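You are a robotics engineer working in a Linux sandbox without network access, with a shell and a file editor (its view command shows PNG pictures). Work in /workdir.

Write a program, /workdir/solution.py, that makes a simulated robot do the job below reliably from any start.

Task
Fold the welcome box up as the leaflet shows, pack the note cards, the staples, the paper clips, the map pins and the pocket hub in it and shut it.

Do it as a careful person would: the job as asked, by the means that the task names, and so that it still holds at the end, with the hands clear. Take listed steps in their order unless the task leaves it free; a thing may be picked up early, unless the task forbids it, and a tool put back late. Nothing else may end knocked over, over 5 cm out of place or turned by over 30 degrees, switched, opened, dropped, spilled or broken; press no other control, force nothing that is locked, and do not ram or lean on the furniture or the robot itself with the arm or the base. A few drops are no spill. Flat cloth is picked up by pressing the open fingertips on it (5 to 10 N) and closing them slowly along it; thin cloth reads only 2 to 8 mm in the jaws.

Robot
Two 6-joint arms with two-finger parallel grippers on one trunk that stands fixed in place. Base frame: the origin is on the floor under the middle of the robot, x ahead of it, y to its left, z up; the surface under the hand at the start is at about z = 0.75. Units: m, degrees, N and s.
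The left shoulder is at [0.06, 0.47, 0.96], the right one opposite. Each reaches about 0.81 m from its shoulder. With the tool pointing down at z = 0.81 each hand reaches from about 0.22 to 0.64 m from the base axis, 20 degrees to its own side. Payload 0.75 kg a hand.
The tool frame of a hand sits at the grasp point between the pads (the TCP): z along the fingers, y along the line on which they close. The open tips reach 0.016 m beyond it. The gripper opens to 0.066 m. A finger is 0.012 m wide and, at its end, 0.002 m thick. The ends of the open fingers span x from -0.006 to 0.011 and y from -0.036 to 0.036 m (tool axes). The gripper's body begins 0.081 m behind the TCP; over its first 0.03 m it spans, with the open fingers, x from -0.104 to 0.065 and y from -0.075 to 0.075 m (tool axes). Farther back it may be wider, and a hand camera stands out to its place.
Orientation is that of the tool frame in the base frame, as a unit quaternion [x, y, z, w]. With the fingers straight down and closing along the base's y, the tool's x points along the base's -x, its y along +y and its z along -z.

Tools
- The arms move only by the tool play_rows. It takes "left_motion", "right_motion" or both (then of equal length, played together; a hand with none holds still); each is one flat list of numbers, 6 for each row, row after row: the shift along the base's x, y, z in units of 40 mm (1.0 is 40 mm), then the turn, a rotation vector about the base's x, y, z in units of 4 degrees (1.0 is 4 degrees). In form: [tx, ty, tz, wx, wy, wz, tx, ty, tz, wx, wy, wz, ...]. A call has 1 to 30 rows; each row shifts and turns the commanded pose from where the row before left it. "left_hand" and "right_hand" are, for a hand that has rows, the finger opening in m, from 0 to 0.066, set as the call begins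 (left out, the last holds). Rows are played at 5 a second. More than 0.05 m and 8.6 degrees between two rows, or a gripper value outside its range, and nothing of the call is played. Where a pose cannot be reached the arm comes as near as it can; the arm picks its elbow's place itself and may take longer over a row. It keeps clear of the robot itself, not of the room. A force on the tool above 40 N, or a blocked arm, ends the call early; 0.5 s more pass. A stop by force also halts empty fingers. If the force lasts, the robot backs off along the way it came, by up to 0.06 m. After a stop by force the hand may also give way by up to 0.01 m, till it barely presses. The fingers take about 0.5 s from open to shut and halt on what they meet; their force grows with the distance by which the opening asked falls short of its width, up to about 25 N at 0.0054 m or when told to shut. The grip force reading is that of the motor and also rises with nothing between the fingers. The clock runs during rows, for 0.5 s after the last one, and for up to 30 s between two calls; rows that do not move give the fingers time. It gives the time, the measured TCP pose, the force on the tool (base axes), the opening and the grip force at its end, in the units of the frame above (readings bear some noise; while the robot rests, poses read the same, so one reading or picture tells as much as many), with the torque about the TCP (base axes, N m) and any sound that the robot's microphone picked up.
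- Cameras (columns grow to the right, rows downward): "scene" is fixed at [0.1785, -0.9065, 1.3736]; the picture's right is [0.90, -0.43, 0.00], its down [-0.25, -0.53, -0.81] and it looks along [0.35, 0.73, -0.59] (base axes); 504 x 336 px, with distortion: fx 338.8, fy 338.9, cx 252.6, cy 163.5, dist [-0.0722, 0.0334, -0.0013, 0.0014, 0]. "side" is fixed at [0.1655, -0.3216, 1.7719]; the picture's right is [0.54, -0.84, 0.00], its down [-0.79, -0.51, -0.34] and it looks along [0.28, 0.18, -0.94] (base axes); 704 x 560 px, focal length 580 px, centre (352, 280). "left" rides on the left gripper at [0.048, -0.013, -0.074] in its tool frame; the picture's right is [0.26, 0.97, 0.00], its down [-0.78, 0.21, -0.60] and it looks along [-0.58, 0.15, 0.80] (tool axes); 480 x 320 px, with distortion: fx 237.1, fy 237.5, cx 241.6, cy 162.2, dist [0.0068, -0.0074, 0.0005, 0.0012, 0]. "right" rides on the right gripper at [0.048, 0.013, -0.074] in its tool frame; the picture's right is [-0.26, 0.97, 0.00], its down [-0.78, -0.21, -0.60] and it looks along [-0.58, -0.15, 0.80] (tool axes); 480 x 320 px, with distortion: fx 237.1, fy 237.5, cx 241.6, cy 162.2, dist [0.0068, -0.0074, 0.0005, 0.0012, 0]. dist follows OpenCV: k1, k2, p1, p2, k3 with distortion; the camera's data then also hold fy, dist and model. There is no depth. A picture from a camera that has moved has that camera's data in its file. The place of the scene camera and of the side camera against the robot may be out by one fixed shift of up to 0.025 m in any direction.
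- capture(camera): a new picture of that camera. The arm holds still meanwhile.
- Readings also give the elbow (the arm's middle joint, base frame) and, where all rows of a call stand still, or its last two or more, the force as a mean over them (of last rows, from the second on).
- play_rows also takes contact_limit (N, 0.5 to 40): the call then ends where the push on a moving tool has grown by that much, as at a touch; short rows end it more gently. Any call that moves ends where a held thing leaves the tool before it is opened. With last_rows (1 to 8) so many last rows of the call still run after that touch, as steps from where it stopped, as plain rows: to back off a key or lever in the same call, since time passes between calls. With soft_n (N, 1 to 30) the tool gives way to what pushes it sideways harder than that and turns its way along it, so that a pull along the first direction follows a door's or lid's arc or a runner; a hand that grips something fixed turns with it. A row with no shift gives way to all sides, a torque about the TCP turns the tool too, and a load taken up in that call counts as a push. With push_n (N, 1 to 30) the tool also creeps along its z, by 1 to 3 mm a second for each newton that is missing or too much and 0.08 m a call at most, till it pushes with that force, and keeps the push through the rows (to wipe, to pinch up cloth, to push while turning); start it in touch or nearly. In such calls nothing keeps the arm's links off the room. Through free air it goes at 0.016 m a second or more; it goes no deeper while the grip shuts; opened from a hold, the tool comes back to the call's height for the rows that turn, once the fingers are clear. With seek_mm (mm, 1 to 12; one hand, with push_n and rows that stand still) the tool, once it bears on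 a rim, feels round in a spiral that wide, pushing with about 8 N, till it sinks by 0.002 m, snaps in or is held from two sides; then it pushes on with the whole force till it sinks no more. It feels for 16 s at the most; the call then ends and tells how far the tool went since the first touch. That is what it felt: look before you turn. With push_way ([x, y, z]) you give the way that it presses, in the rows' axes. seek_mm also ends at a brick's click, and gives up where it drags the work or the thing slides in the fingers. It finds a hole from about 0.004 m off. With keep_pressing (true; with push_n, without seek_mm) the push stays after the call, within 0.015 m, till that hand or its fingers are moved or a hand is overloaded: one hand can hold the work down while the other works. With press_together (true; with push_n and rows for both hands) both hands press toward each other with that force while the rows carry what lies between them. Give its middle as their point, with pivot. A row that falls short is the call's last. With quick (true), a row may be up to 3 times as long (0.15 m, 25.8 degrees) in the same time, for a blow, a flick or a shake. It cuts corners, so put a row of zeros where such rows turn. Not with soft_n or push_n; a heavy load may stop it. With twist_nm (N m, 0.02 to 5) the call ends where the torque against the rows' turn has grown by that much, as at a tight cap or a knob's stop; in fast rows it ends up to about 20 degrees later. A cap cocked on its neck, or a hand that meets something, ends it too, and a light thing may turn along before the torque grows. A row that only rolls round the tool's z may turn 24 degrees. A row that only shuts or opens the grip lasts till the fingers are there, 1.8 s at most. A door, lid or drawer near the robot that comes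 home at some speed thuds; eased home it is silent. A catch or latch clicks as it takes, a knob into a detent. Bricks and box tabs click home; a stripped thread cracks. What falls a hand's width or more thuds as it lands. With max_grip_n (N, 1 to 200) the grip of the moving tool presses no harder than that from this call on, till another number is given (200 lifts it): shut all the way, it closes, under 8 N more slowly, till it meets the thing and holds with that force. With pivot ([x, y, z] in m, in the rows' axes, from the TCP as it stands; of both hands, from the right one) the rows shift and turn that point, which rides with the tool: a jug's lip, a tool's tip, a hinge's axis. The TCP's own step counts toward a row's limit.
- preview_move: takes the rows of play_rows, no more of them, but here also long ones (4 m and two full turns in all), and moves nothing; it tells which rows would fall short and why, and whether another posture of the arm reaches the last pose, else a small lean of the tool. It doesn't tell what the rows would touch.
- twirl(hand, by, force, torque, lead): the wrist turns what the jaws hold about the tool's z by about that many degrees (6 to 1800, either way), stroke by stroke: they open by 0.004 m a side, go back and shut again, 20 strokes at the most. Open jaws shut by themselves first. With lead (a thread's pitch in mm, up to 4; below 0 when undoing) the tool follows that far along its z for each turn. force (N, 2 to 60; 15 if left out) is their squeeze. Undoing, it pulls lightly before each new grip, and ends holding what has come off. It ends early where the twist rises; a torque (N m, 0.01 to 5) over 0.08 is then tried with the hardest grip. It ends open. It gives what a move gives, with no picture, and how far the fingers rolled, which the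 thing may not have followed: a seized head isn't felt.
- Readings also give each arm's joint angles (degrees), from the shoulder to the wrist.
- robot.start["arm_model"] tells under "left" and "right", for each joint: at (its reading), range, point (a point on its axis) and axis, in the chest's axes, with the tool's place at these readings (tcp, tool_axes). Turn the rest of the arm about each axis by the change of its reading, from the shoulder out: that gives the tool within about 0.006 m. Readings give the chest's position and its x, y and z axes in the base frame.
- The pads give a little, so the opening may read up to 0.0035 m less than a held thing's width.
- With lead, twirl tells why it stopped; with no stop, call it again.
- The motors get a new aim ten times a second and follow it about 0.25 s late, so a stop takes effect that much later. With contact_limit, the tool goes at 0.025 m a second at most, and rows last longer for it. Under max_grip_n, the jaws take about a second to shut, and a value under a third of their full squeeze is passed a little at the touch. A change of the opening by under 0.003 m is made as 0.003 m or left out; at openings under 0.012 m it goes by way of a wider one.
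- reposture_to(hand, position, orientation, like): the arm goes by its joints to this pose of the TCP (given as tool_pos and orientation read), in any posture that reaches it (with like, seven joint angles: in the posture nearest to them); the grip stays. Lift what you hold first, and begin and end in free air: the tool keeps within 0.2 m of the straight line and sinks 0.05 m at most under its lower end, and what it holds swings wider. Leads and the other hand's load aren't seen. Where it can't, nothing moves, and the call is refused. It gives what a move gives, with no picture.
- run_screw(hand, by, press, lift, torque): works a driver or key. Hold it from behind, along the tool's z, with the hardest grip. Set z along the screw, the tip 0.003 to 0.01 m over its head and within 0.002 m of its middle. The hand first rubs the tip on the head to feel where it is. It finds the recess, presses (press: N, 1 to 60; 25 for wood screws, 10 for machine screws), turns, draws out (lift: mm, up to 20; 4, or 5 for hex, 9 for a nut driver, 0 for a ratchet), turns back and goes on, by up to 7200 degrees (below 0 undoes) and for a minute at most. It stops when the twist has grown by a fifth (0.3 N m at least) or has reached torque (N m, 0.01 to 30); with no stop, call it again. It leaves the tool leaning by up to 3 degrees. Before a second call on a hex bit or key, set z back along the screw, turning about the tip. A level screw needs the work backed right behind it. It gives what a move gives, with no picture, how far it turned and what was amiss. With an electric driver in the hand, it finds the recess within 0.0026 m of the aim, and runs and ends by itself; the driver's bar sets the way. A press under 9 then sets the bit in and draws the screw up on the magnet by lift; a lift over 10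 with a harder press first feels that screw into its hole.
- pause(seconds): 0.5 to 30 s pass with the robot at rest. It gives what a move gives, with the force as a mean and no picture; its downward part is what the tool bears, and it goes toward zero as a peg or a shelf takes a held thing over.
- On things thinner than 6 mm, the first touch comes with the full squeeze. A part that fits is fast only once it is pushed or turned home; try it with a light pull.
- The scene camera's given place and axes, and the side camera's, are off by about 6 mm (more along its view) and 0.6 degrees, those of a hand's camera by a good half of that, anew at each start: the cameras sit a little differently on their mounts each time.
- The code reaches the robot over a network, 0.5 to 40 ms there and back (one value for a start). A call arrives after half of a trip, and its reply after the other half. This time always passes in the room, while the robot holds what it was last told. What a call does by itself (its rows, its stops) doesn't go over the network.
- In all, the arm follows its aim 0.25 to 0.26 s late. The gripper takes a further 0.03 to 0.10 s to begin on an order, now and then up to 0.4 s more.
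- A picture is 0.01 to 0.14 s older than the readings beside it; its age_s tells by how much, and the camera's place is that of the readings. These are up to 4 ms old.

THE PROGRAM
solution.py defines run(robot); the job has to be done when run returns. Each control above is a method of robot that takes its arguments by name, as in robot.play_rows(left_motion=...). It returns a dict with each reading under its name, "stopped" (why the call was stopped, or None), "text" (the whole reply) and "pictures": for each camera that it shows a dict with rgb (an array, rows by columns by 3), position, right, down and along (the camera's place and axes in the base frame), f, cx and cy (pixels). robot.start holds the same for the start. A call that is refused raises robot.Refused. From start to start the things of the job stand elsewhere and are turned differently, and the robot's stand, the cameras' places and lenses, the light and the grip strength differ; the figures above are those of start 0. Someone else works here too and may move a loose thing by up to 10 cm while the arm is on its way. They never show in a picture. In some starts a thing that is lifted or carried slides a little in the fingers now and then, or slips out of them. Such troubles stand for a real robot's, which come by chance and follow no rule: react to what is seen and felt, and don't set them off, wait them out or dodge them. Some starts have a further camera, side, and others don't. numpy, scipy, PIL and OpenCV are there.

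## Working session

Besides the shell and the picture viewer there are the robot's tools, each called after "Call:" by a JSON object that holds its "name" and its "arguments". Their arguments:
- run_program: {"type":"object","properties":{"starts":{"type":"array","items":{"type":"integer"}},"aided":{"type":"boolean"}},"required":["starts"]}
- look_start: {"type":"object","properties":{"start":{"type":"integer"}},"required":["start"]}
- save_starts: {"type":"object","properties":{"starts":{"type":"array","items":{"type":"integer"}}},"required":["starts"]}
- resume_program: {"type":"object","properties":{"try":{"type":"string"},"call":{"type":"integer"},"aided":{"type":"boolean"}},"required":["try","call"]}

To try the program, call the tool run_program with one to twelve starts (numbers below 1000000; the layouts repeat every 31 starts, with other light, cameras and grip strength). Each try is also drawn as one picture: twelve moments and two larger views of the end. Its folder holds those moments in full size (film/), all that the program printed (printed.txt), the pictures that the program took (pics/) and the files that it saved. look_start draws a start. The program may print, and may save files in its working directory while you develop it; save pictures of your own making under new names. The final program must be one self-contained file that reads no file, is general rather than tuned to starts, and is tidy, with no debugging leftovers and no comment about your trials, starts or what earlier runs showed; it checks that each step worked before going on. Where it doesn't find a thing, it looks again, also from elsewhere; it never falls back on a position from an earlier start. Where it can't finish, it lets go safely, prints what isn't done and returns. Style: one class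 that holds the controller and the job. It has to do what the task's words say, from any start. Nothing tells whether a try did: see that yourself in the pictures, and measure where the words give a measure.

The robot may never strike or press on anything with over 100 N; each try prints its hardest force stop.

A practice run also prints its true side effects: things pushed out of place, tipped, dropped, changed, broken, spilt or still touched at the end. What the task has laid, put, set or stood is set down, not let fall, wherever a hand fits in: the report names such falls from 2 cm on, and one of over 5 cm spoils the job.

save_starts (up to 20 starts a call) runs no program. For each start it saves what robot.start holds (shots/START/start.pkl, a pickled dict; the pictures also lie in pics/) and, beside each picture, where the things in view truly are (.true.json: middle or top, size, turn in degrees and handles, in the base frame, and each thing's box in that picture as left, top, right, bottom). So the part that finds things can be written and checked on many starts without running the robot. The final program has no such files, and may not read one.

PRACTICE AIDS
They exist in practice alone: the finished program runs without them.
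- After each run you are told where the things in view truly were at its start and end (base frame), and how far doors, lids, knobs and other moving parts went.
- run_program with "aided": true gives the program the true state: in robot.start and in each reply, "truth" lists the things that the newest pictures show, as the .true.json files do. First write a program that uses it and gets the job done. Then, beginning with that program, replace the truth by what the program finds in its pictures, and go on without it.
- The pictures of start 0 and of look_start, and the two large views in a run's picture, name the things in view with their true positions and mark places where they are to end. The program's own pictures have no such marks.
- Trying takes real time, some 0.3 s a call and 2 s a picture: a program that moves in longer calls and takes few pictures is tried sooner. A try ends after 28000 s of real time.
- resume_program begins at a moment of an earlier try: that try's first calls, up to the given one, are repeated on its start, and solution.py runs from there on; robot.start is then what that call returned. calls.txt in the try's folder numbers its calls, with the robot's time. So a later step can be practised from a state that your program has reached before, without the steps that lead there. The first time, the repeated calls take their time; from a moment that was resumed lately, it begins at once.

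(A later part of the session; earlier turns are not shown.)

View /workdir/shots/0/pics/000_side.png

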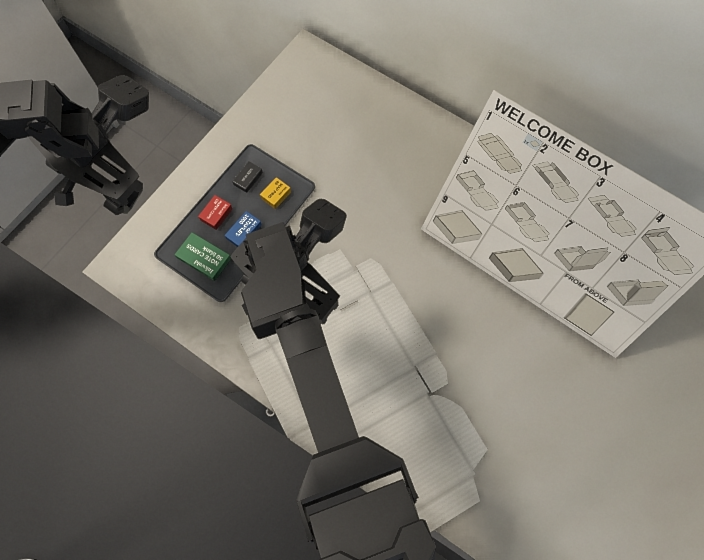

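```bash
cd /workdir; mkdir -p v; python3 - <<'E'
import pickle,json,cv2,numpy as np
for s in range(31):
    d=pickle.load(open(f'shots/{s}/start.pkl','rb'))
    th={}
    for c in ['scene','side','left','right']:
        try:
            for t in json.load(open(f'shots/{s}/pics/000_{c}.true.json'))['things']: th[t['name']]=t
        except Exception as e: print(e)
    b=th['welcome box']
    print(s,list(d['pictures'].keys()),b['centre'],b['size'],b['yaw'],th['welcome box inside']['size'],d['chest position'], d['left_tool_pos'],d['right_tool_pos'])
    print('    ',[(n,t['centre'],t['size'],t['yaw']) for n,t in th.items() if 'welcome' not in n])
for k in range(0,31,8):
    ims=[]
    for s in range(k,k+8):
        if s<31:
            im=cv2.imread(f'shots/{s}/pics/000_side.png'); im=cv2.resize(im,(490,390),interpolation=cv2.INTER_AREA)
            cv2.putText(im,str(s),(5,25),0,0.9,(0,0,255),2)
        else: im=np.zeros((390,490,3),np.uint8)
        ims.append(im)
    cv2.imwrite(f'v/m{k}.png',np.vstack([np.hstack(ims[:4]),np.hstack(ims[4:])]))
E
```

```text
0 ['scene', 'right', 'left', 'side'] [0.347, -0.19, 0.751] [0.203, 0.163, 0.003] 152.0 [0.176, 0.126] [-0.0001, 0.0, 0.9601] [0.3105, 0.1699, 1.0553] [0.3336, -0.1136, 0.9778]
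     [('note cards', [0.362, 0.132, 0.763], [0.088, 0.054, 0.018], 91.0), ('staples', [0.447, 0.101, 0.762], [0.064, 0.036, 0.017], 176.0), ('paper clips', [0.447, 0.167, 0.764], [0.054, 0.038, 0.02], -179.0), ('map pins', [0.544, 0.094, 0.764], [0.048, 0.036, 0.02], 174.0), ('pocket hub', [0.544, 0.162, 0.762], [0.056, 0.034, 0.017], -180.0)]
1 ['scene', 'right', 'left', 'side'] [0.381, -0.199, 0.751] [0.203, 0.163, 0.003] 158.0 [0.176, 0.126] [0.0001, -0.0001, 0.9601] [0.3229, 0.1444, 1.0389] [0.3671, -0.1965, 0.9791]
     [('note cards', [0.443, 0.074, 0.763], [0.088, 0.054, 0.018], 122.0), ('staples', [0.532, 0.092, 0.762], [0.064, 0.036, 0.017], -153.0), ('paper clips', [0.498, 0.148, 0.764], [0.054, 0.038, 0.02], -148.0), ('map pins', [0.618, 0.136, 0.764], [0.048, 0.036, 0.02], -155.0), ('pocket hub', [0.583, 0.194, 0.762], [0.056, 0.034, 0.017], -149.0)]
2 ['scene', 'right', 'left', 'side'] [0.461, -0.252, 0.751] [0.203, 0.163, 0.003] 168.0 [0.176, 0.126] [-0.0, -0.0001, 0.9601] [0.3752, 0.184, 0.9915] [0.3861, -0.1557, 0.9533]
     [('note cards', [0.412, 0.079, 0.763], [0.088, 0.054, 0.018], 119.0), ('staples', [0.502, 0.091, 0.762], [0.064, 0.036, 0.017], -156.0), ('paper clips', [0.472, 0.15, 0.764], [0.054, 0.038, 0.02], -151.0), ('map pins', [0.591, 0.129, 0.764], [0.048, 0.036, 0.02], -158.0), ('pocket hub', [0.56, 0.19, 0.762], [0.056, 0.034, 0.017], -152.0), ('goods tray', [0.501, 0.122, 0.754], [0.17, 0.3, 0.008], 116.0)]
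3 ['scene', 'right', 'left', 'side'] [0.397, -0.19, 0.751] [0.203, 0.163, 0.003] 154.0 [0.176, 0.126] [-0.0001, 0.0001, 0.9599] [0.3126, 0.1664, 1.054] [0.3203, -0.1495, 1.0449]
     [('note cards', [0.479, 0.195, 0.763], [0.088, 0.054, 0.018], 59.0), ('staples', [0.534, 0.124, 0.762], [0.064, 0.036, 0.017], 144.0), ('paper clips', [0.57, 0.18, 0.764], [0.054, 0.038, 0.02], 149.0), ('map pins', [0.613, 0.067, 0.764], [0.048, 0.036, 0.02], 142.0), ('pocket hub', [0.649, 0.125, 0.762], [0.056, 0.034, 0.017], 148.0)]
4 ['scene', 'right', 'left', 'side'] [0.356, -0.099, 0.751] [0.203, 0.163, 0.003] 137.0 [0.176, 0.126] [0.0001, 0.0, 0.96] [0.3668, 0.2725, 1.0725] [0.3484, -0.0357, 0.952]
     [('note cards', [0.5, 0.336, 0.763], [0.088, 0.054, 0.018], 58.0), ('staples', [0.554, 0.264, 0.762], [0.064, 0.036, 0.017], 143.0), ('paper clips', [0.59, 0.32, 0.764], [0.054, 0.038, 0.02], 148.0), ('map pins', [0.632, 0.206, 0.764], [0.048, 0.036, 0.02], 141.0), ('pocket hub', [0.669, 0.263, 0.762], [0.056, 0.034, 0.017], 147.0)]
5 ['scene', 'right', 'left', 'side'] [0.359, -0.212, 0.751] [0.203, 0.163, 0.003] 160.0 [0.176, 0.126] [-0.0002, 0.0, 0.9602] [0.3201, 0.1507, 1.0565] [0.322, -0.1456, 1.0474]
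     [('note cards', [0.52, 0.068, 0.763], [0.088, 0.054, 0.018], -124.0), ('staples', [0.468, 0.143, 0.762], [0.064, 0.036, 0.017], -39.0), ('paper clips', [0.43, 0.089, 0.764], [0.054, 0.038, 0.02], -34.0), ('map pins', [0.394, 0.205, 0.764], [0.048, 0.036, 0.02], -41.0), ('pocket hub', [0.354, 0.15, 0.762], [0.056, 0.034, 0.017], -35.0), ('goods tray', [0.442, 0.128, 0.754], [0.17, 0.3, 0.008], -127.0)]
6 ['scene', 'right', 'left', 'side'] [0.338, -0.095, 0.751] [0.203, 0.163, 0.003] -176.0 [0.176, 0.126] [-0.0, -0.0001, 0.9601] [0.3393, 0.3331, 0.98] [0.3499, -0.0077, 0.9509]
     [('note cards', [0.398, 0.166, 0.763], [0.088, 0.054, 0.018], 179.0), ('staples', [0.432, 0.25, 0.762], [0.064, 0.036, 0.017], -96.0), ('paper clips', [0.366, 0.253, 0.764], [0.054, 0.038, 0.02], -91.0), ('map pins', [0.443, 0.346, 0.764], [0.048, 0.036, 0.02], -98.0), ('pocket hub', [0.376, 0.349, 0.762], [0.056, 0.034, 0.017], -92.0), ('goods tray', [0.405, 0.264, 0.754], [0.17, 0.3, 0.008], 176.0)]
7 ['scene', 'right', 'left', 'side'] [0.452, -0.203, 0.751] [0.203, 0.163, 0.003] 160.0 [0.176, 0.126] [0.0, -0.0002, 0.9601] [0.3726, 0.1888, 1.0051] [0.3284, -0.1289, 1.0471]
     [('note cards', [0.547, 0.265, 0.763], [0.088, 0.054, 0.018], -26.0), ('staples', [0.481, 0.203, 0.762], [0.064, 0.036, 0.017], 59.0), ('paper clips', [0.539, 0.173, 0.764], [0.054, 0.038, 0.02], 64.0), ('map pins', [0.43, 0.121, 0.764], [0.048, 0.036, 0.02], 57.0), ('pocket hub', [0.49, 0.089, 0.762], [0.056, 0.034, 0.017], 63.0), ('goods tray', [0.499, 0.179, 0.754], [0.17, 0.3, 0.008], -29.0)]
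8 ['scene', 'right', 'left', 'side'] [0.523, -0.32, 0.751] [0.203, 0.163, 0.003] 163.0 [0.176, 0.126] [-0.0002, -0.0, 0.96] [0.3436, 0.0828, 1.0149] [0.3638, -0.2039, 1.0032]
     [('note cards', [0.388, 0.188, 0.763], [0.088, 0.054, 0.018], -4.0), ('staples', [0.35, 0.106, 0.762], [0.064, 0.036, 0.017], 81.0), ('paper clips', [0.416, 0.1, 0.764], [0.054, 0.038, 0.02], 86.0), ('map pins', [0.334, 0.01, 0.764], [0.048, 0.036, 0.02], 79.0), ('pocket hub', [0.402, 0.004, 0.762], [0.056, 0.034, 0.017], 85.0), ('goods tray', [0.376, 0.091, 0.754], [0.17, 0.3, 0.008], -7.0)]
9 ['scene', 'right', 'left', 'side'] [0.336, -0.223, 0.751] [0.203, 0.163, 0.003] -166.0 [0.176, 0.126] [-0.0001, 0.0, 0.9601] [0.3271, 0.1346, 0.9972] [0.3026, -0.1827, 1.0806]
     [('note cards', [0.459, 0.167, 0.763], [0.088, 0.054, 0.018], 36.0), ('staples', [0.483, 0.079, 0.762], [0.064, 0.036, 0.017], 121.0), ('paper clips', [0.537, 0.117, 0.764], [0.054, 0.038, 0.02], 126.0), ('map pins', [0.532, -0.004, 0.764], [0.048, 0.036, 0.02], 119.0), ('pocket hub', [0.588, 0.035, 0.762], [0.056, 0.034, 0.017], 125.0), ('goods tray', [0.513, 0.084, 0.754], [0.17, 0.3, 0.008], 33.0)]
10 ['scene', 'right', 'left', 'side'] [0.379, -0.212, 0.751] [0.203, 0.163, 0.003] 179.0 [0.176, 0.126] [0.0, 0.0001, 0.96] [0.3552, 0.2212, 1.0689] [0.3325, -0.1165, 1.0334]
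     [('note cards', [0.508, 0.101, 0.763], [0.088, 0.054, 0.018], 173.0), ('staples', [0.55, 0.182, 0.762], [0.064, 0.036, 0.017], -102.0), ('paper clips', [0.484, 0.191, 0.764], [0.054, 0.038, 0.02], -97.0), ('map pins', [0.57, 0.277, 0.764], [0.048, 0.036, 0.02], -104.0), ('pocket hub', [0.503, 0.286, 0.762], [0.056, 0.034, 0.017], -98.0)]
11 ['scene', 'right', 'left', 'side'] [0.484, -0.318, 0.751] [0.203, 0.163, 0.003] 31.0 [0.176, 0.126] [-0.0, 0.0001, 0.96] [0.3315, 0.122, 1.0315] [0.3622, -0.2076, 1.0472]
     [('note cards', [0.48, 0.163, 0.763], [0.088, 0.054, 0.018], 78.0), ('staples', [0.556, 0.113, 0.762], [0.064, 0.036, 0.017], 163.0), ('paper clips', [0.571, 0.178, 0.764], [0.054, 0.038, 0.02], 168.0), ('map pins', [0.648, 0.084, 0.764], [0.048, 0.036, 0.02], 161.0), ('pocket hub', [0.664, 0.15, 0.762], [0.056, 0.034, 0.017], 167.0), ('goods tray', [0.575, 0.137, 0.754], [0.17, 0.3, 0.008], 75.0)]
12 ['scene', 'right', 'left', 'side'] [0.455, -0.127, 0.751] [0.203, 0.163, 0.003] 150.0 [0.176, 0.126] [0.0, -0.0, 0.9599] [0.4372, 0.3293, 0.9924] [0.3454, -0.0653, 1.0032]
     [('note cards', [0.58, 0.339, 0.763], [0.088, 0.054, 0.018], 10.0), ('staples', [0.563, 0.251, 0.762], [0.064, 0.036, 0.017], 95.0), ('paper clips', [0.628, 0.26, 0.764], [0.054, 0.038, 0.02], 100.0), ('map pins', [0.57, 0.154, 0.764], [0.048, 0.036, 0.02], 93.0), ('pocket hub', [0.637, 0.164, 0.762], [0.056, 0.034, 0.017], 99.0), ('goods tray', [0.592, 0.242, 0.754], [0.17, 0.3, 0.008], 7.0)]
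13 ['scene', 'right', 'left', 'side'] [0.406, -0.247, 0.751] [0.203, 0.163, 0.003] -177.0 [0.176, 0.126] [0.0, 0.0, 0.96] [0.3426, 0.0855, 1.0227] [0.4584, -0.2772, 0.9798]
     [('note cards', [0.486, 0.177, 0.763], [0.088, 0.054, 0.018], 30.0), ('staples', [0.5, 0.088, 0.762], [0.064, 0.036, 0.017], 115.0), ('paper clips', [0.558, 0.12, 0.764], [0.054, 0.038, 0.02], 120.0), ('map pins', [0.54, 0.0, 0.764], [0.048, 0.036, 0.02], 113.0), ('pocket hub', [0.6, 0.032, 0.762], [0.056, 0.034, 0.017], 119.0)]
14 ['scene', 'right', 'left', 'side'] [0.388, -0.195, 0.751] [0.203, 0.163, 0.003] 155.0 [0.176, 0.126] [-0.0, 0.0001, 0.9599] [0.4603, 0.3237, 0.9797] [0.3372, -0.1016, 1.0189]
     [('note cards', [0.56, 0.323, 0.763], [0.088, 0.054, 0.018], 20.0), ('staples', [0.558, 0.233, 0.762], [0.064, 0.036, 0.017], 105.0), ('paper clips', [0.621, 0.254, 0.764], [0.054, 0.038, 0.02], 110.0), ('map pins', [0.583, 0.139, 0.764], [0.048, 0.036, 0.02], 103.0), ('pocket hub', [0.647, 0.16, 0.762], [0.056, 0.034, 0.017], 109.0), ('goods tray', [0.589, 0.23, 0.754], [0.17, 0.3, 0.008], 17.0)]
15 ['scene', 'right', 'left', 'side'] [0.349, -0.087, 0.751] [0.203, 0.163, 0.003] -179.0 [0.176, 0.126] [-0.0001, 0.0, 0.9598] [0.4337, 0.3959, 1.0649] [0.2873, -0.0097, 1.0442]
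     [('note cards', [0.477, 0.352, 0.763], [0.088, 0.054, 0.018], -9.0), ('staples', [0.431, 0.274, 0.762], [0.064, 0.036, 0.017], 76.0), ('paper clips', [0.496, 0.262, 0.764], [0.054, 0.038, 0.02], 81.0), ('map pins', [0.407, 0.18, 0.764], [0.048, 0.036, 0.02], 74.0), ('pocket hub', [0.474, 0.167, 0.762], [0.056, 0.034, 0.017], 80.0), ('goods tray', [0.456, 0.256, 0.754], [0.17, 0.3, 0.008], -12.0)]
16 ['scene', 'right', 'left', 'side'] [0.389, -0.136, 0.751] [0.203, 0.163, 0.003] 178.0 [0.176, 0.126] [-0.0, 0.0001, 0.96] [0.3211, 0.2683, 1.0658] [0.3474, -0.0545, 1.0234]
     [('note cards', [0.575, 0.111, 0.763], [0.088, 0.054, 0.018], -161.0), ('staples', [0.579, 0.202, 0.762], [0.064, 0.036, 0.017], -76.0), ('paper clips', [0.516, 0.182, 0.764], [0.054, 0.038, 0.02], -71.0), ('map pins', [0.556, 0.296, 0.764], [0.048, 0.036, 0.02], -78.0), ('pocket hub', [0.491, 0.275, 0.762], [0.056, 0.034, 0.017], -72.0)]
17 ['scene', 'right', 'left', 'side'] [0.42, -0.274, 0.751] [0.203, 0.163, 0.003] -8.0 [0.176, 0.126] [0.0, -0.0001, 0.9601] [0.2631, 0.1227, 1.0682] [0.2599, -0.1284, 1.0758]
     [('note cards', [0.579, 0.179, 0.763], [0.088, 0.054, 0.018], -97.0), ('staples', [0.499, 0.221, 0.762], [0.064, 0.036, 0.017], -12.0), ('paper clips', [0.49, 0.156, 0.764], [0.054, 0.038, 0.02], -7.0), ('map pins', [0.404, 0.241, 0.764], [0.048, 0.036, 0.02], -14.0), ('pocket hub', [0.395, 0.174, 0.762], [0.056, 0.034, 0.017], -8.0), ('goods tray', [0.483, 0.196, 0.754], [0.17, 0.3, 0.008], -100.0)]
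18 ['scene', 'right', 'left', 'side'] [0.338, -0.164, 0.751] [0.203, 0.163, 0.003] -178.0 [0.176, 0.126] [0.0003, 0.0001, 0.96] [0.346, 0.2349, 1.0775] [0.333, -0.1152, 0.9758]
     [('note cards', [0.526, 0.102, 0.763], [0.088, 0.054, 0.018], -126.0), ('staples', [0.477, 0.178, 0.762], [0.064, 0.036, 0.017], -41.0), ('paper clips', [0.437, 0.126, 0.764], [0.054, 0.038, 0.02], -36.0), ('map pins', [0.405, 0.243, 0.764], [0.048, 0.036, 0.02], -43.0), ('pocket hub', [0.363, 0.189, 0.762], [0.056, 0.034, 0.017], -37.0)]
19 ['scene', 'right', 'left', 'side'] [0.393, -0.211, 0.751] [0.203, 0.163, 0.003] -173.0 [0.176, 0.126] [-0.0002, 0.0001, 0.96] [0.3201, 0.7235, 1.0571] [0.3315, -0.12, 1.0466]
     [('note cards', [0.71, 0.206, 0.763], [0.088, 0.054, 0.018], -55.0), ('staples', [0.622, 0.185, 0.762], [0.064, 0.036, 0.017], 30.0), ('paper clips', [0.658, 0.13, 0.764], [0.054, 0.038, 0.02], 35.0), ('map pins', [0.537, 0.138, 0.764], [0.048, 0.036, 0.02], 28.0), ('pocket hub', [0.574, 0.081, 0.762], [0.056, 0.034, 0.017], 34.0)]
20 ['scene', 'right', 'left', 'side'] [0.481, -0.191, 0.751] [0.203, 0.163, 0.003] 179.0 [0.176, 0.126] [-0.0001, 0.0001, 0.96] [0.3323, 0.1183, 1.005] [0.3098, -0.1707, 1.0838]
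     [('note cards', [0.42, 0.151, 0.763], [0.088, 0.054, 0.018], 70.0), ('staples', [0.489, 0.092, 0.762], [0.064, 0.036, 0.017], 155.0), ('paper clips', [0.512, 0.153, 0.764], [0.054, 0.038, 0.02], 160.0), ('map pins', [0.577, 0.051, 0.764], [0.048, 0.036, 0.02], 153.0), ('pocket hub', [0.601, 0.114, 0.762], [0.056, 0.034, 0.017], 159.0), ('goods tray', [0.51, 0.113, 0.754], [0.17, 0.3, 0.008], 67.0)]
21 ['scene', 'right', 'left', 'side'] [0.474, -0.243, 0.751] [0.203, 0.163, 0.003] -166.0 [0.176, 0.126] [0.0, -0.0001, 0.96] [0.3761, 0.1822, 0.9757] [0.263, -0.1208, 1.0654]
     [('note cards', [0.385, 0.15, 0.763], [0.088, 0.054, 0.018], 96.0), ('staples', [0.472, 0.127, 0.762], [0.064, 0.036, 0.017], -179.0), ('paper clips', [0.467, 0.192, 0.764], [0.054, 0.038, 0.02], -174.0), ('map pins', [0.57, 0.128, 0.764], [0.048, 0.036, 0.02], 179.0), ('pocket hub', [0.564, 0.195, 0.762], [0.056, 0.034, 0.017], -175.0), ('goods tray', [0.483, 0.155, 0.754], [0.17, 0.3, 0.008], 93.0)]
22 ['scene', 'right', 'left', 'side'] [0.484, -0.189, 0.751] [0.203, 0.163, 0.003] 180.0 [0.176, 0.126] [0.0, -0.0002, 0.9598] [0.312, 0.1674, 1.0646] [0.2744, -0.0898, 1.0512]
     [('note cards', [0.609, 0.23, 0.763], [0.088, 0.054, 0.018], -52.0), ('staples', [0.522, 0.203, 0.762], [0.064, 0.036, 0.017], 33.0), ('paper clips', [0.562, 0.15, 0.764], [0.054, 0.038, 0.02], 38.0), ('map pins', [0.441, 0.15, 0.764], [0.048, 0.036, 0.02], 31.0), ('pocket hub', [0.482, 0.096, 0.762], [0.056, 0.034, 0.017], 37.0), ('goods tray', [0.529, 0.173, 0.754], [0.17, 0.3, 0.008], -55.0)]
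23 ['scene', 'right', 'left', 'side'] [0.477, -0.179, 0.751] [0.203, 0.163, 0.003] 155.0 [0.176, 0.126] [0.0, -0.0, 0.96] [0.3545, 0.2213, 1.0269] [0.3433, -0.0762, 0.9788]
     [('note cards', [0.661, 0.174, 0.763], [0.088, 0.054, 0.018], -80.0), ('staples', [0.572, 0.192, 0.762], [0.064, 0.036, 0.017], 5.0), ('paper clips', [0.582, 0.126, 0.764], [0.054, 0.038, 0.02], 10.0), ('map pins', [0.476, 0.184, 0.764], [0.048, 0.036, 0.02], 3.0), ('pocket hub', [0.485, 0.117, 0.762], [0.056, 0.034, 0.017], 9.0), ('goods tray', [0.564, 0.162, 0.754], [0.17, 0.3, 0.008], -83.0)]
24 ['scene', 'right', 'left', 'side'] [0.368, -0.076, 0.751] [0.203, 0.163, 0.003] -174.0 [0.176, 0.126] [0.0, 0.0, 0.96] [0.334, 0.3304, 0.9998] [0.349, -0.0305, 0.9527]
     [('note cards', [0.414, 0.18, 0.763], [0.088, 0.054, 0.018], -162.0), ('staples', [0.42, 0.27, 0.762], [0.064, 0.036, 0.017], -77.0), ('paper clips', [0.357, 0.251, 0.764], [0.054, 0.038, 0.02], -72.0), ('map pins', [0.399, 0.365, 0.764], [0.048, 0.036, 0.02], -79.0), ('pocket hub', [0.334, 0.346, 0.762], [0.056, 0.034, 0.017], -73.0), ('goods tray', [0.39, 0.275, 0.754], [0.17, 0.3, 0.008], -165.0)]
25 ['scene', 'right', 'left', 'side'] [0.4, -0.269, 0.751] [0.203, 0.163, 0.003] -165.0 [0.176, 0.126] [0.0001, -0.0001, 0.9598] [0.3251, 0.1383, 1.0215] [0.3795, -0.1722, 0.9949]
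     [('note cards', [0.551, 0.028, 0.763], [0.088, 0.054, 0.018], -113.0), ('staples', [0.487, 0.091, 0.762], [0.064, 0.036, 0.017], -28.0), ('paper clips', [0.459, 0.031, 0.764], [0.054, 0.038, 0.02], -23.0), ('map pins', [0.401, 0.138, 0.764], [0.048, 0.036, 0.02], -30.0), ('pocket hub', [0.373, 0.076, 0.762], [0.056, 0.034, 0.017], -24.0), ('goods tray', [0.463, 0.072, 0.754], [0.17, 0.3, 0.008], -116.0)]
26 ['scene', 'right', 'left', 'side'] [0.417, -0.141, 0.751] [0.203, 0.163, 0.003] 164.0 [0.176, 0.126] [0.0001, -0.0, 0.9599] [0.381, 0.2824, 1.0537] [0.3436, -0.0771, 1.0248]
     [('note cards', [0.497, 0.24, 0.763], [0.088, 0.054, 0.018], -95.0), ('staples', [0.416, 0.28, 0.762], [0.064, 0.036, 0.017], -10.0), ('paper clips', [0.408, 0.214, 0.764], [0.054, 0.038, 0.02], -5.0), ('map pins', [0.32, 0.298, 0.764], [0.048, 0.036, 0.02], -12.0), ('pocket hub', [0.313, 0.23, 0.762], [0.056, 0.034, 0.017], -6.0), ('goods tray', [0.4, 0.254, 0.754], [0.17, 0.3, 0.008], -98.0)]
27 ['scene', 'right', 'left', 'side'] [0.397, -0.236, 0.751] [0.203, 0.163, 0.003] -168.0 [0.176, 0.126] [-0.0, 0.0001, 0.9599] [0.3297, 0.1279, 1.0541] [0.3299, -0.1249, 1.0532]
     [('note cards', [0.43, 0.074, 0.763], [0.088, 0.054, 0.018], -171.0), ('staples', [0.449, 0.163, 0.762], [0.064, 0.036, 0.017], -86.0), ('paper clips', [0.384, 0.154, 0.764], [0.054, 0.038, 0.02], -81.0), ('map pins', [0.443, 0.26, 0.764], [0.048, 0.036, 0.02], -88.0), ('pocket hub', [0.376, 0.251, 0.762], [0.056, 0.034, 0.017], -82.0), ('goods tray', [0.42, 0.172, 0.754], [0.17, 0.3, 0.008], -174.0)]
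28 ['scene', 'right', 'left', 'side'] [0.367, -0.155, 0.751] [0.203, 0.163, 0.003] -177.0 [0.176, 0.126] [0.0002, -0.0001, 0.9599] [0.3117, 0.1686, 1.0537] [0.3348, -0.1109, 1.0321]
     [('note cards', [0.34, 0.145, 0.763], [0.088, 0.054, 0.018], 82.0), ('staples', [0.419, 0.102, 0.762], [0.064, 0.036, 0.017], 167.0), ('paper clips', [0.429, 0.167, 0.764], [0.054, 0.038, 0.02], 172.0), ('map pins', [0.514, 0.08, 0.764], [0.048, 0.036, 0.02], 165.0), ('pocket hub', [0.524, 0.148, 0.762], [0.056, 0.034, 0.017], 171.0), ('goods tray', [0.436, 0.127, 0.754], [0.17, 0.3, 0.008], 79.0)]
29 ['scene', 'right', 'left', 'side'] [0.407, -0.18, 0.751] [0.203, 0.163, 0.003] 160.0 [0.176, 0.126] [0.0002, 0.0001, 0.96] [0.3332, 0.2531, 1.0703] [0.2781, -0.0755, 1.0636]
     [('note cards', [0.367, 0.118, 0.763], [0.088, 0.054, 0.018], 119.0), ('staples', [0.456, 0.13, 0.762], [0.064, 0.036, 0.017], -156.0), ('paper clips', [0.426, 0.189, 0.764], [0.054, 0.038, 0.02], -151.0), ('map pins', [0.545, 0.169, 0.764], [0.048, 0.036, 0.02], -158.0), ('pocket hub', [0.514, 0.229, 0.762], [0.056, 0.034, 0.017], -152.0), ('goods tray', [0.455, 0.161, 0.754], [0.17, 0.3, 0.008], 116.0)]
30 ['scene', 'right', 'left', 'side'] [0.332, -0.072, 0.751] [0.203, 0.163, 0.003] 180.0 [0.176, 0.126] [-0.0002, -0.0002, 0.9602] [0.3065, 0.3989, 1.0238] [0.3502, 0.0113, 0.9509]
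     [('note cards', [0.534, 0.36, 0.763], [0.088, 0.054, 0.018], -50.0), ('staples', [0.448, 0.331, 0.762], [0.064, 0.036, 0.017], 35.0), ('paper clips', [0.49, 0.279, 0.764], [0.054, 0.038, 0.02], 40.0), ('map pins', [0.368, 0.275, 0.764], [0.048, 0.036, 0.02], 33.0), ('pocket hub', [0.411, 0.222, 0.762], [0.056, 0.034, 0.017], 39.0)]
```

View /workdir/v/m0.png

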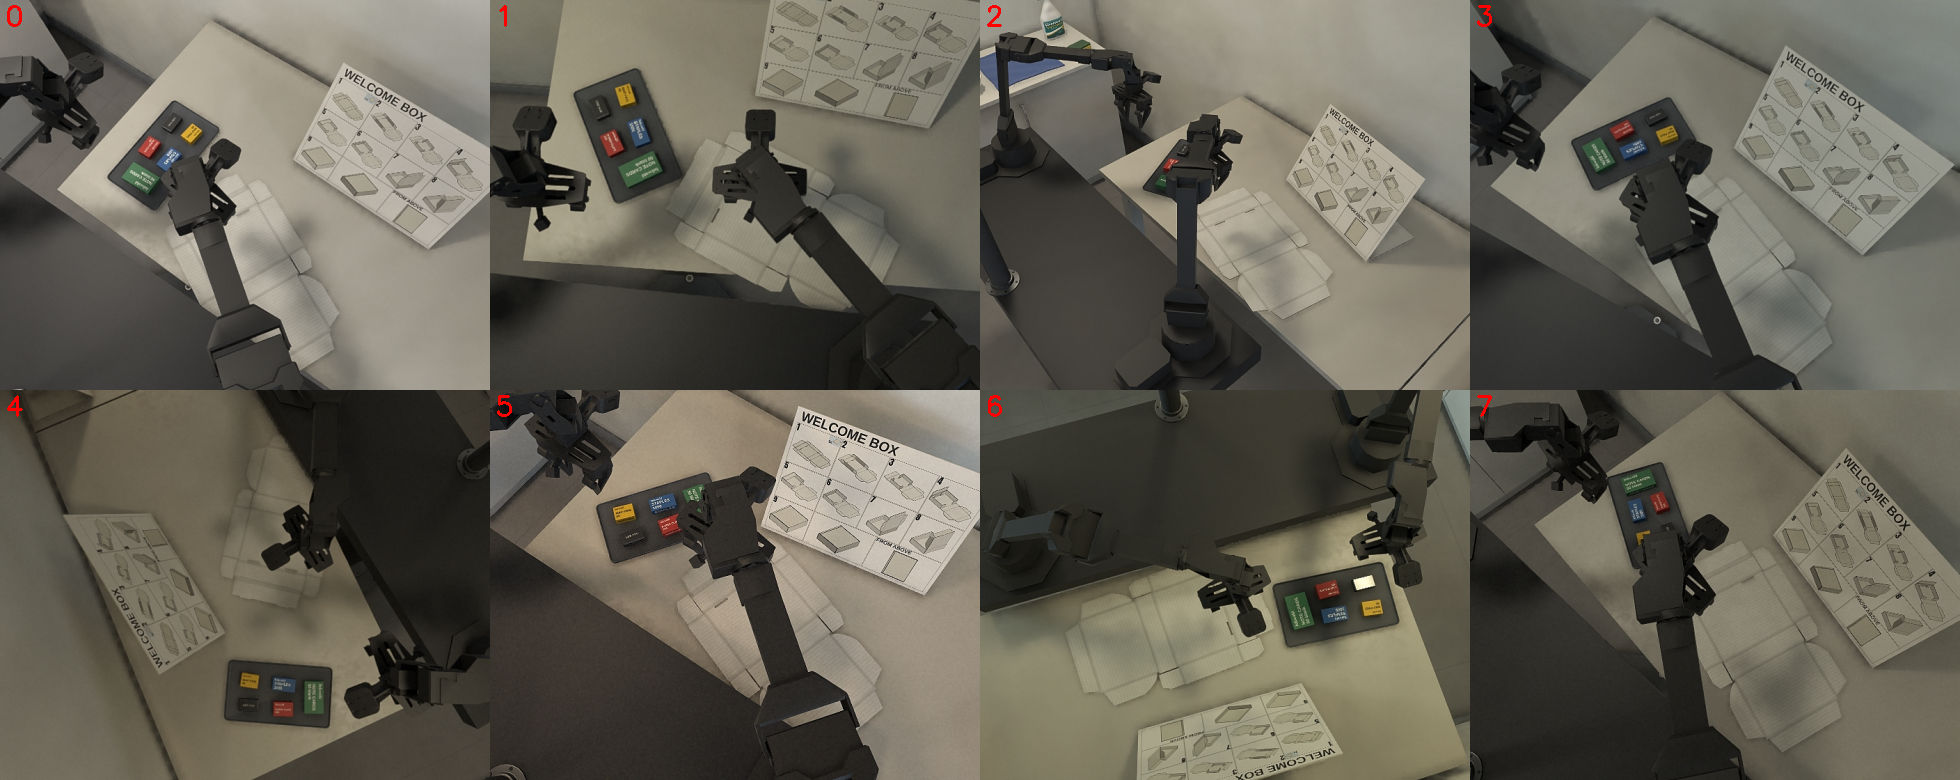

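View /workdir/v/m8.png

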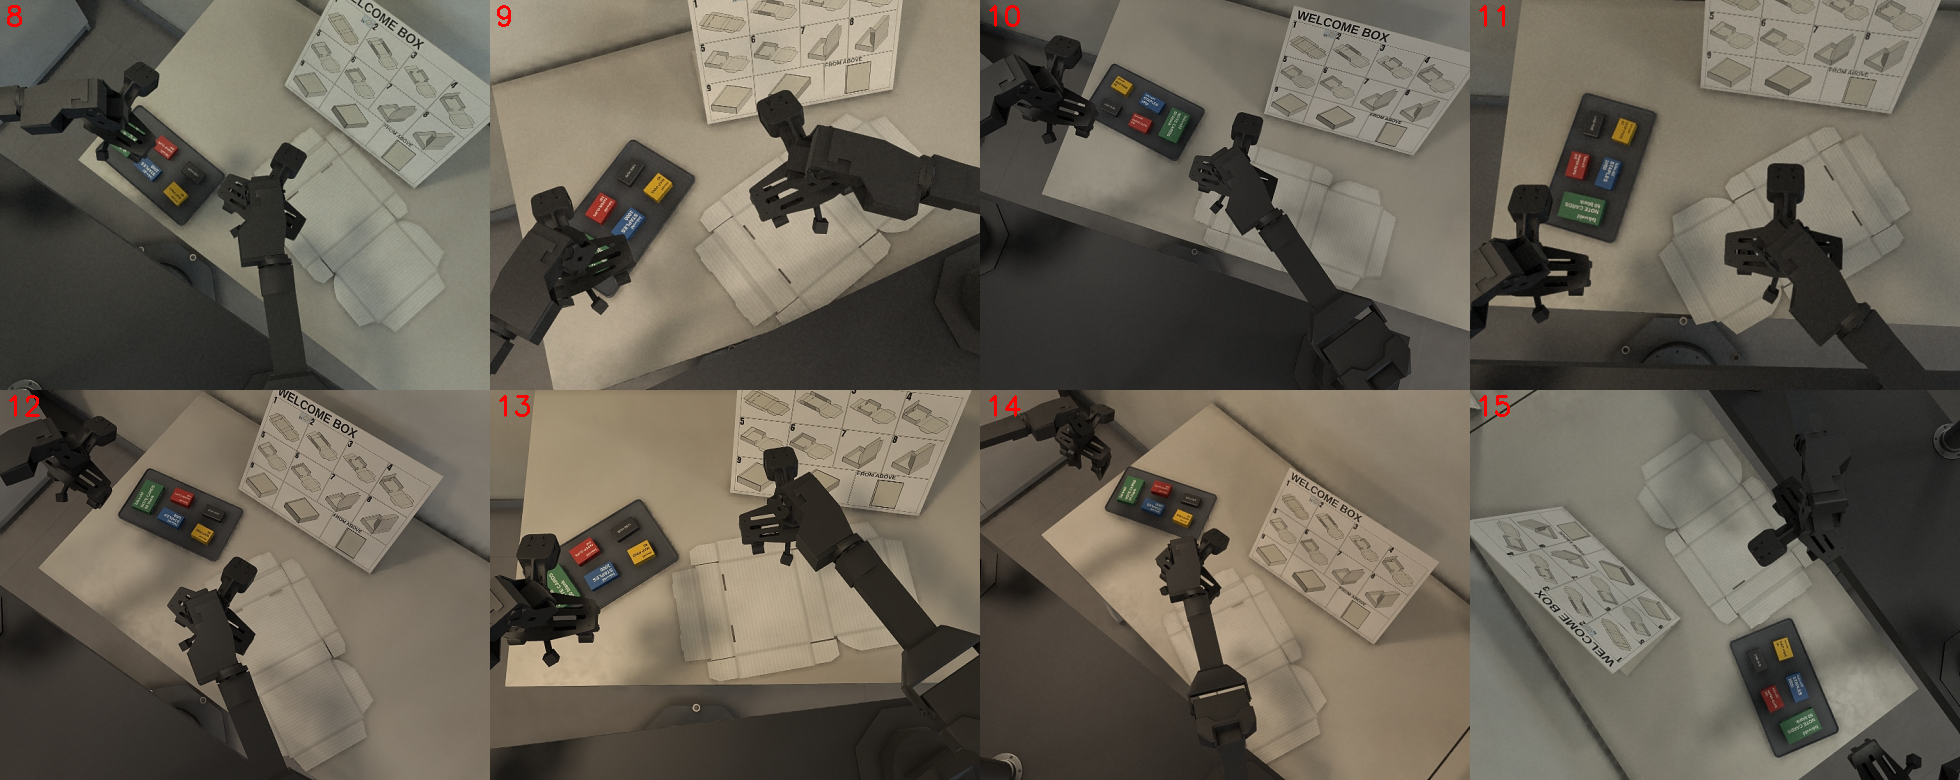

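View /workdir/v/m16.png

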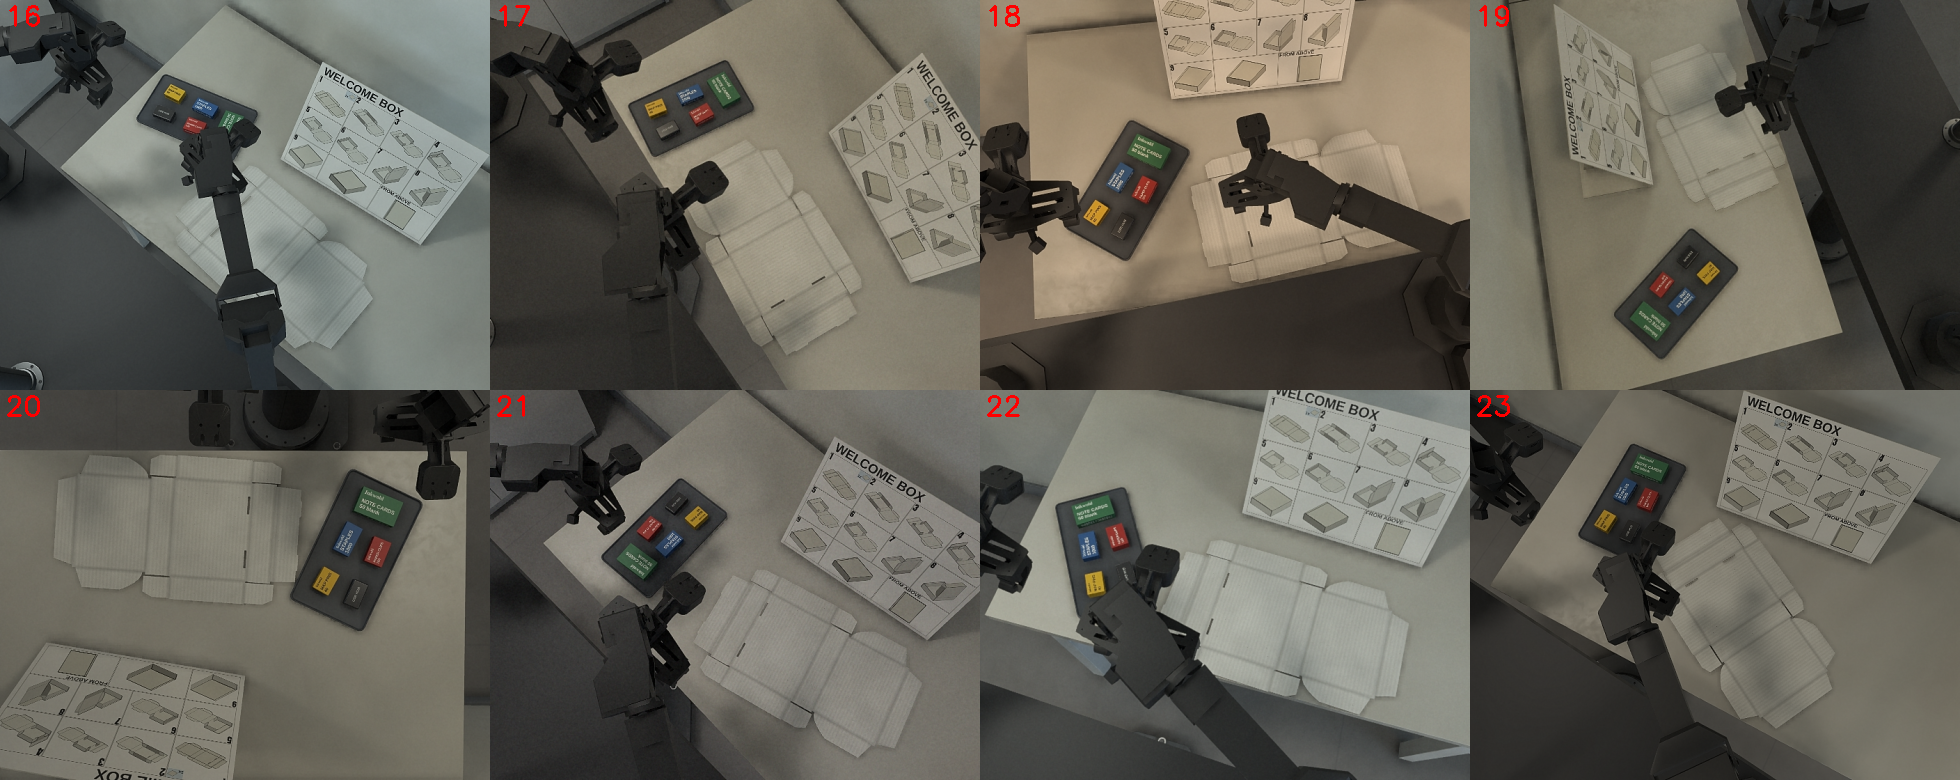

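View /workdir/v/m24.png

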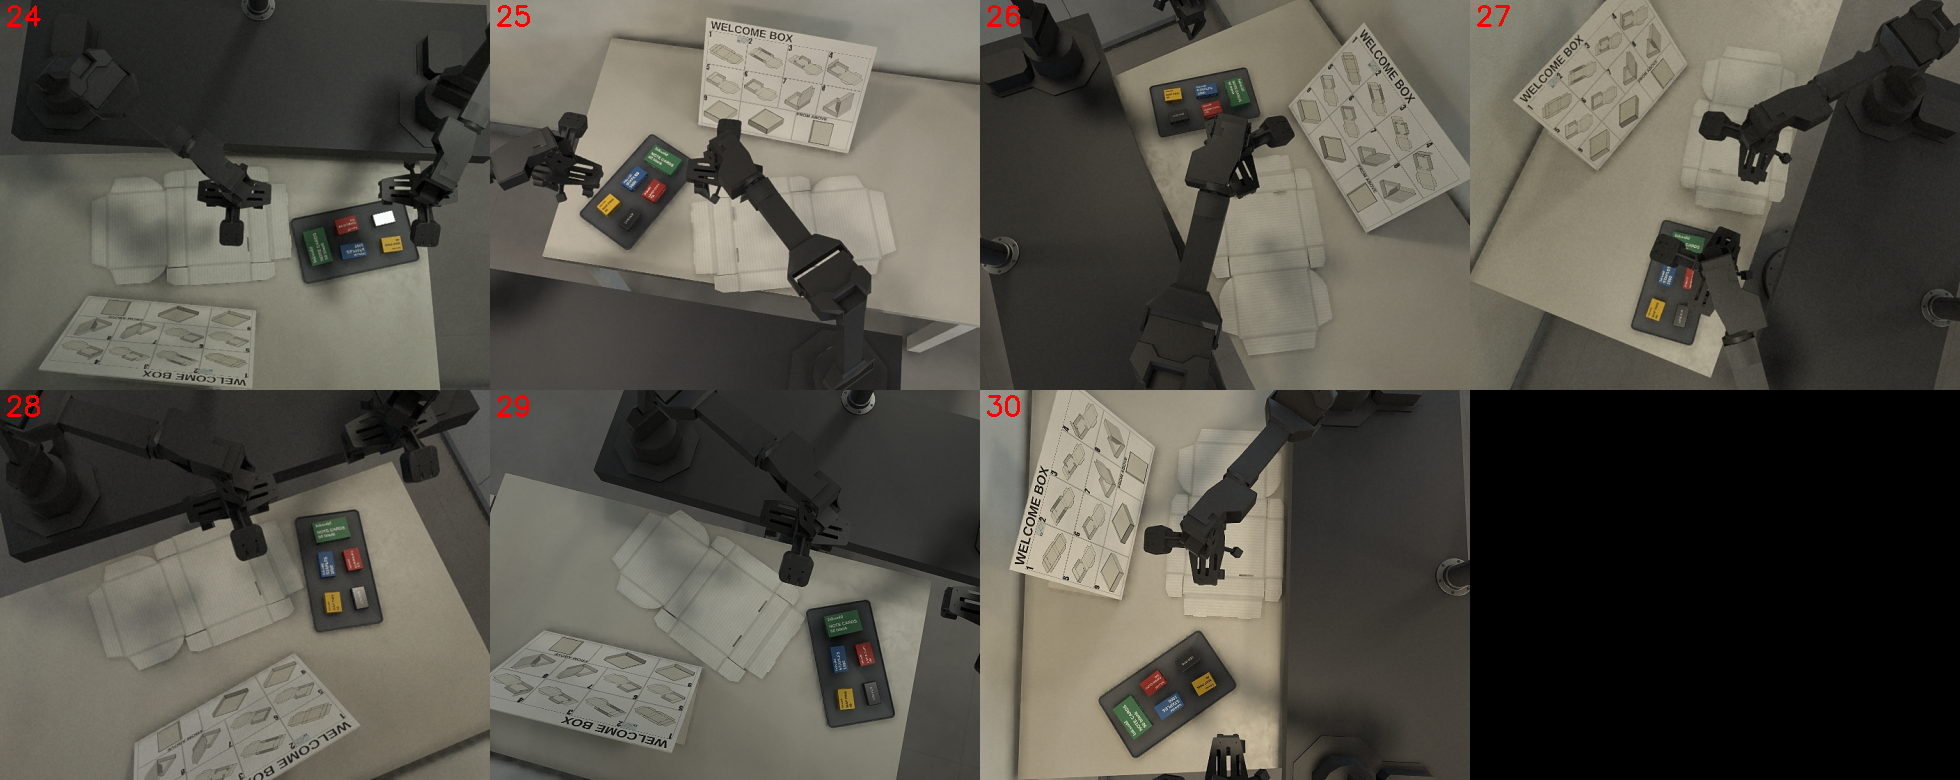

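```bash
cd /workdir; python3 - <<'E'
import pickle,json,cv2,numpy as np
from collections import defaultdict
D=defaultdict(list)
names=set()
for s in range(31):
    th={}
    for c in ['scene','side','left','right']:
        for t in json.load(open(f'shots/{s}/pics/000_{c}.true.json'))['things']: th[t['name']]=t
    names|=set(th)
    b=th['welcome box']
    ax=th['welcome box front wall']['axis']
    yaw=np.radians(b['yaw'])
    R=np.array([[np.cos(yaw),np.sin(yaw),0],[-np.sin(yaw),np.cos(yaw),0],[0,0,1]])
    c=np.array(th['welcome box inside']['top']);c[2]=0.75
    for n,t in th.items():
        if 'pivot' in t:
            D[n].append(np.r_[R@(t['centre']-c),R@(t['pivot']-c),R@t['axis'],(R@(t['handles'][0]-c) if 'handles' in t else [0,0,0]),t['now'],t['shut_open']])
    D['box'].append(R@(b['centre']-c))
    for n in th:
        if 'leaf' in n or 'card' in n and 'note' not in n: print(s,th[n])
np.set_printoptions(precision=4,suppress=True,linewidth=200)
for n,v in D.items(): print(n,len(v),np.mean(v,0))
print(names)
im=cv2.imread('shots/20/pics/000_side.png')[70:330,60:450]
cv2.imwrite('v/a.png',cv2.resize(im,None,fx=4,fy=4,interpolation=cv2.INTER_CUBIC))
im=cv2.imread('shots/5/pics/000_side.png')[10:300,380:704]
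cv2.imwrite('v/b.png',cv2.resize(im,None,fx=4,fy=4,interpolation=cv2.INTER_CUBIC))
E
```

```text
Traceback (most recent call last):
  File "<stdin>", line 11, in <module>
KeyError: 'welcome box front wall'
```

View /workdir/v/a.png

```text
The path /workdir/v/a.png does not exist. Please provide a valid path.
```

View /workdir/v/b.png

```text
The path /workdir/v/b.png does not exist. Please provide a valid path.
```

```bash
cd /workdir; python3 - <<'E'
import pickle,json,cv2,numpy as np
from collections import defaultdict
D=defaultdict(list)
names=set()
for s in range(31):
    th={}
    for c in ['scene','side','left','right']:
        for t in json.load(open(f'shots/{s}/pics/000_{c}.true.json'))['things']: th[t['name']]=t
    names|=set(th)
    b=th['welcome box']
    yaw=np.radians(b['yaw'])
    R=np.array([[np.cos(yaw),np.sin(yaw),0],[-np.sin(yaw),np.cos(yaw),0],[0,0,1]])
    c=np.array(th['welcome box inside']['top']);c[2]=0.75
    for n,t in th.items():
        if 'pivot' in t:
            D[n].append(np.r_[R@(t['centre']-c),R@(t['pivot']-c),R@t['axis'],(R@(t['handles'][0]-c) if 'handles' in t else [0,0,0]),t['now'],t['shut_open']])
    D['box'].append(R@(b['centre']-c))
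    for n in th:
        if 'leaf' in n or 'card' in n and 'note' not in n: print(s,th[n])
np.set_printoptions(precision=4,suppress=True,linewidth=200)
for n,v in D.items(): print(n,len(v),np.mean(v,0))
print(names)
im=cv2.imread('shots/20/pics/000_side.png')[70:330,60:450]
cv2.imwrite('v/a.png',cv2.resize(im,None,fx=4,fy=4,interpolation=cv2.INTER_CUBIC))
im=cv2.imread('shots/5/pics/000_side.png')[10:300,380:704]
cv2.imwrite('v/b.png',cv2.resize(im,None,fx=4,fy=4,interpolation=cv2.INTER_CUBIC))
E
```

```text
welcome box front wall 30 [-0.0002 -0.1076  0.001  -0.0001 -0.0833  0.001  -1.0003  0.0006  0.      0.      0.      0.      0.     90.      0.    ]
welcome box wall top 29 [-0.0002 -0.1349  0.001  -0.0001 -0.1312  0.001  -1.0004  0.0006  0.      0.      0.      0.      0.     90.      0.    ]
welcome box right front ear 27 [ 0.1254 -0.1092  0.001   0.1262 -0.08    0.001  -1.0003  0.0006  0.      0.121  -0.132   0.001   0.     90.      0.    ]
welcome box right side 29 [ 0.1256 -0.0018  0.001   0.1015 -0.0018  0.001  -0.0006 -1.0004  0.      0.      0.      0.      0.     90.      0.    ]
welcome box inner wall 28 [-0.0002 -0.1617  0.001  -0.0002 -0.1381  0.001  -1.0003  0.0005  0.     -0.0003 -0.1773  0.001   0.     90.      0.    ]
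welcome box back wall 30 [-0.      0.1041  0.001   0.      0.0799  0.001   1.0004 -0.0007  0.      0.      0.      0.      0.     90.      0.    ]
welcome box left front ear 19 [-0.1257 -0.109   0.001  -0.1262 -0.0799  0.001  -1.0003  0.0005  0.     -0.1159 -0.1318  0.001   0.     90.      0.    ]
welcome box left side 20 [-0.1258 -0.0016  0.001  -0.1016 -0.0017  0.001   0.0003  1.0001  0.      0.      0.      0.      0.     90.      0.    ]
welcome box right back ear 23 [ 0.1254  0.1034  0.001   0.1261  0.0764  0.001   1.0004 -0.0003  0.      0.1214  0.1239  0.001   0.     90.      0.    ]
box 31 [-0.     -0.0017  0.001 ]
welcome box left back ear 6 [-0.1252  0.1036  0.001  -0.1263  0.0764  0.001   1.0007 -0.0006  0.     -0.1159  0.1239  0.001   0.     90.      0.    ]
welcome box right lid wing 9 [ 0.1161  0.2074  0.001   0.0976  0.2043  0.001  -0.0031 -1.0007  0.      0.1297  0.2181  0.001   0.     90.      0.    ]
welcome box lid 3 [ 0.0004  0.2045  0.001   0.0003  0.1274  0.001   1.0003 -0.003   0.      0.      0.      0.      0.     90.      0.    ]
welcome box left lid wing 2 [-0.1147  0.2081  0.001  -0.0961  0.2048  0.001   0.0033  0.9998  0.     -0.1278  0.219   0.001   0.     90.      0.    ]
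welcome box lid flap 2 [ 0.0017  0.3001  0.001   0.0014  0.2806  0.001   0.9998 -0.0033  0.      0.0012  0.3127  0.001   0.     90.      0.    ]
{'staples', 'welcome box lid', 'map pins', 'welcome box left back ear', 'welcome box front wall', 'welcome box right side', 'welcome box left side', 'welcome box right lid wing', 'welcome box left front ear', 'welcome box wall top', 'welcome box lid flap', 'goods tray', 'paper clips', 'welcome box left lid wing', 'welcome box back wall', 'welcome box right front ear', 'welcome box right back ear', 'welcome box inner wall', 'pocket hub', 'welcome box inside', 'note cards', 'welcome box'}
```

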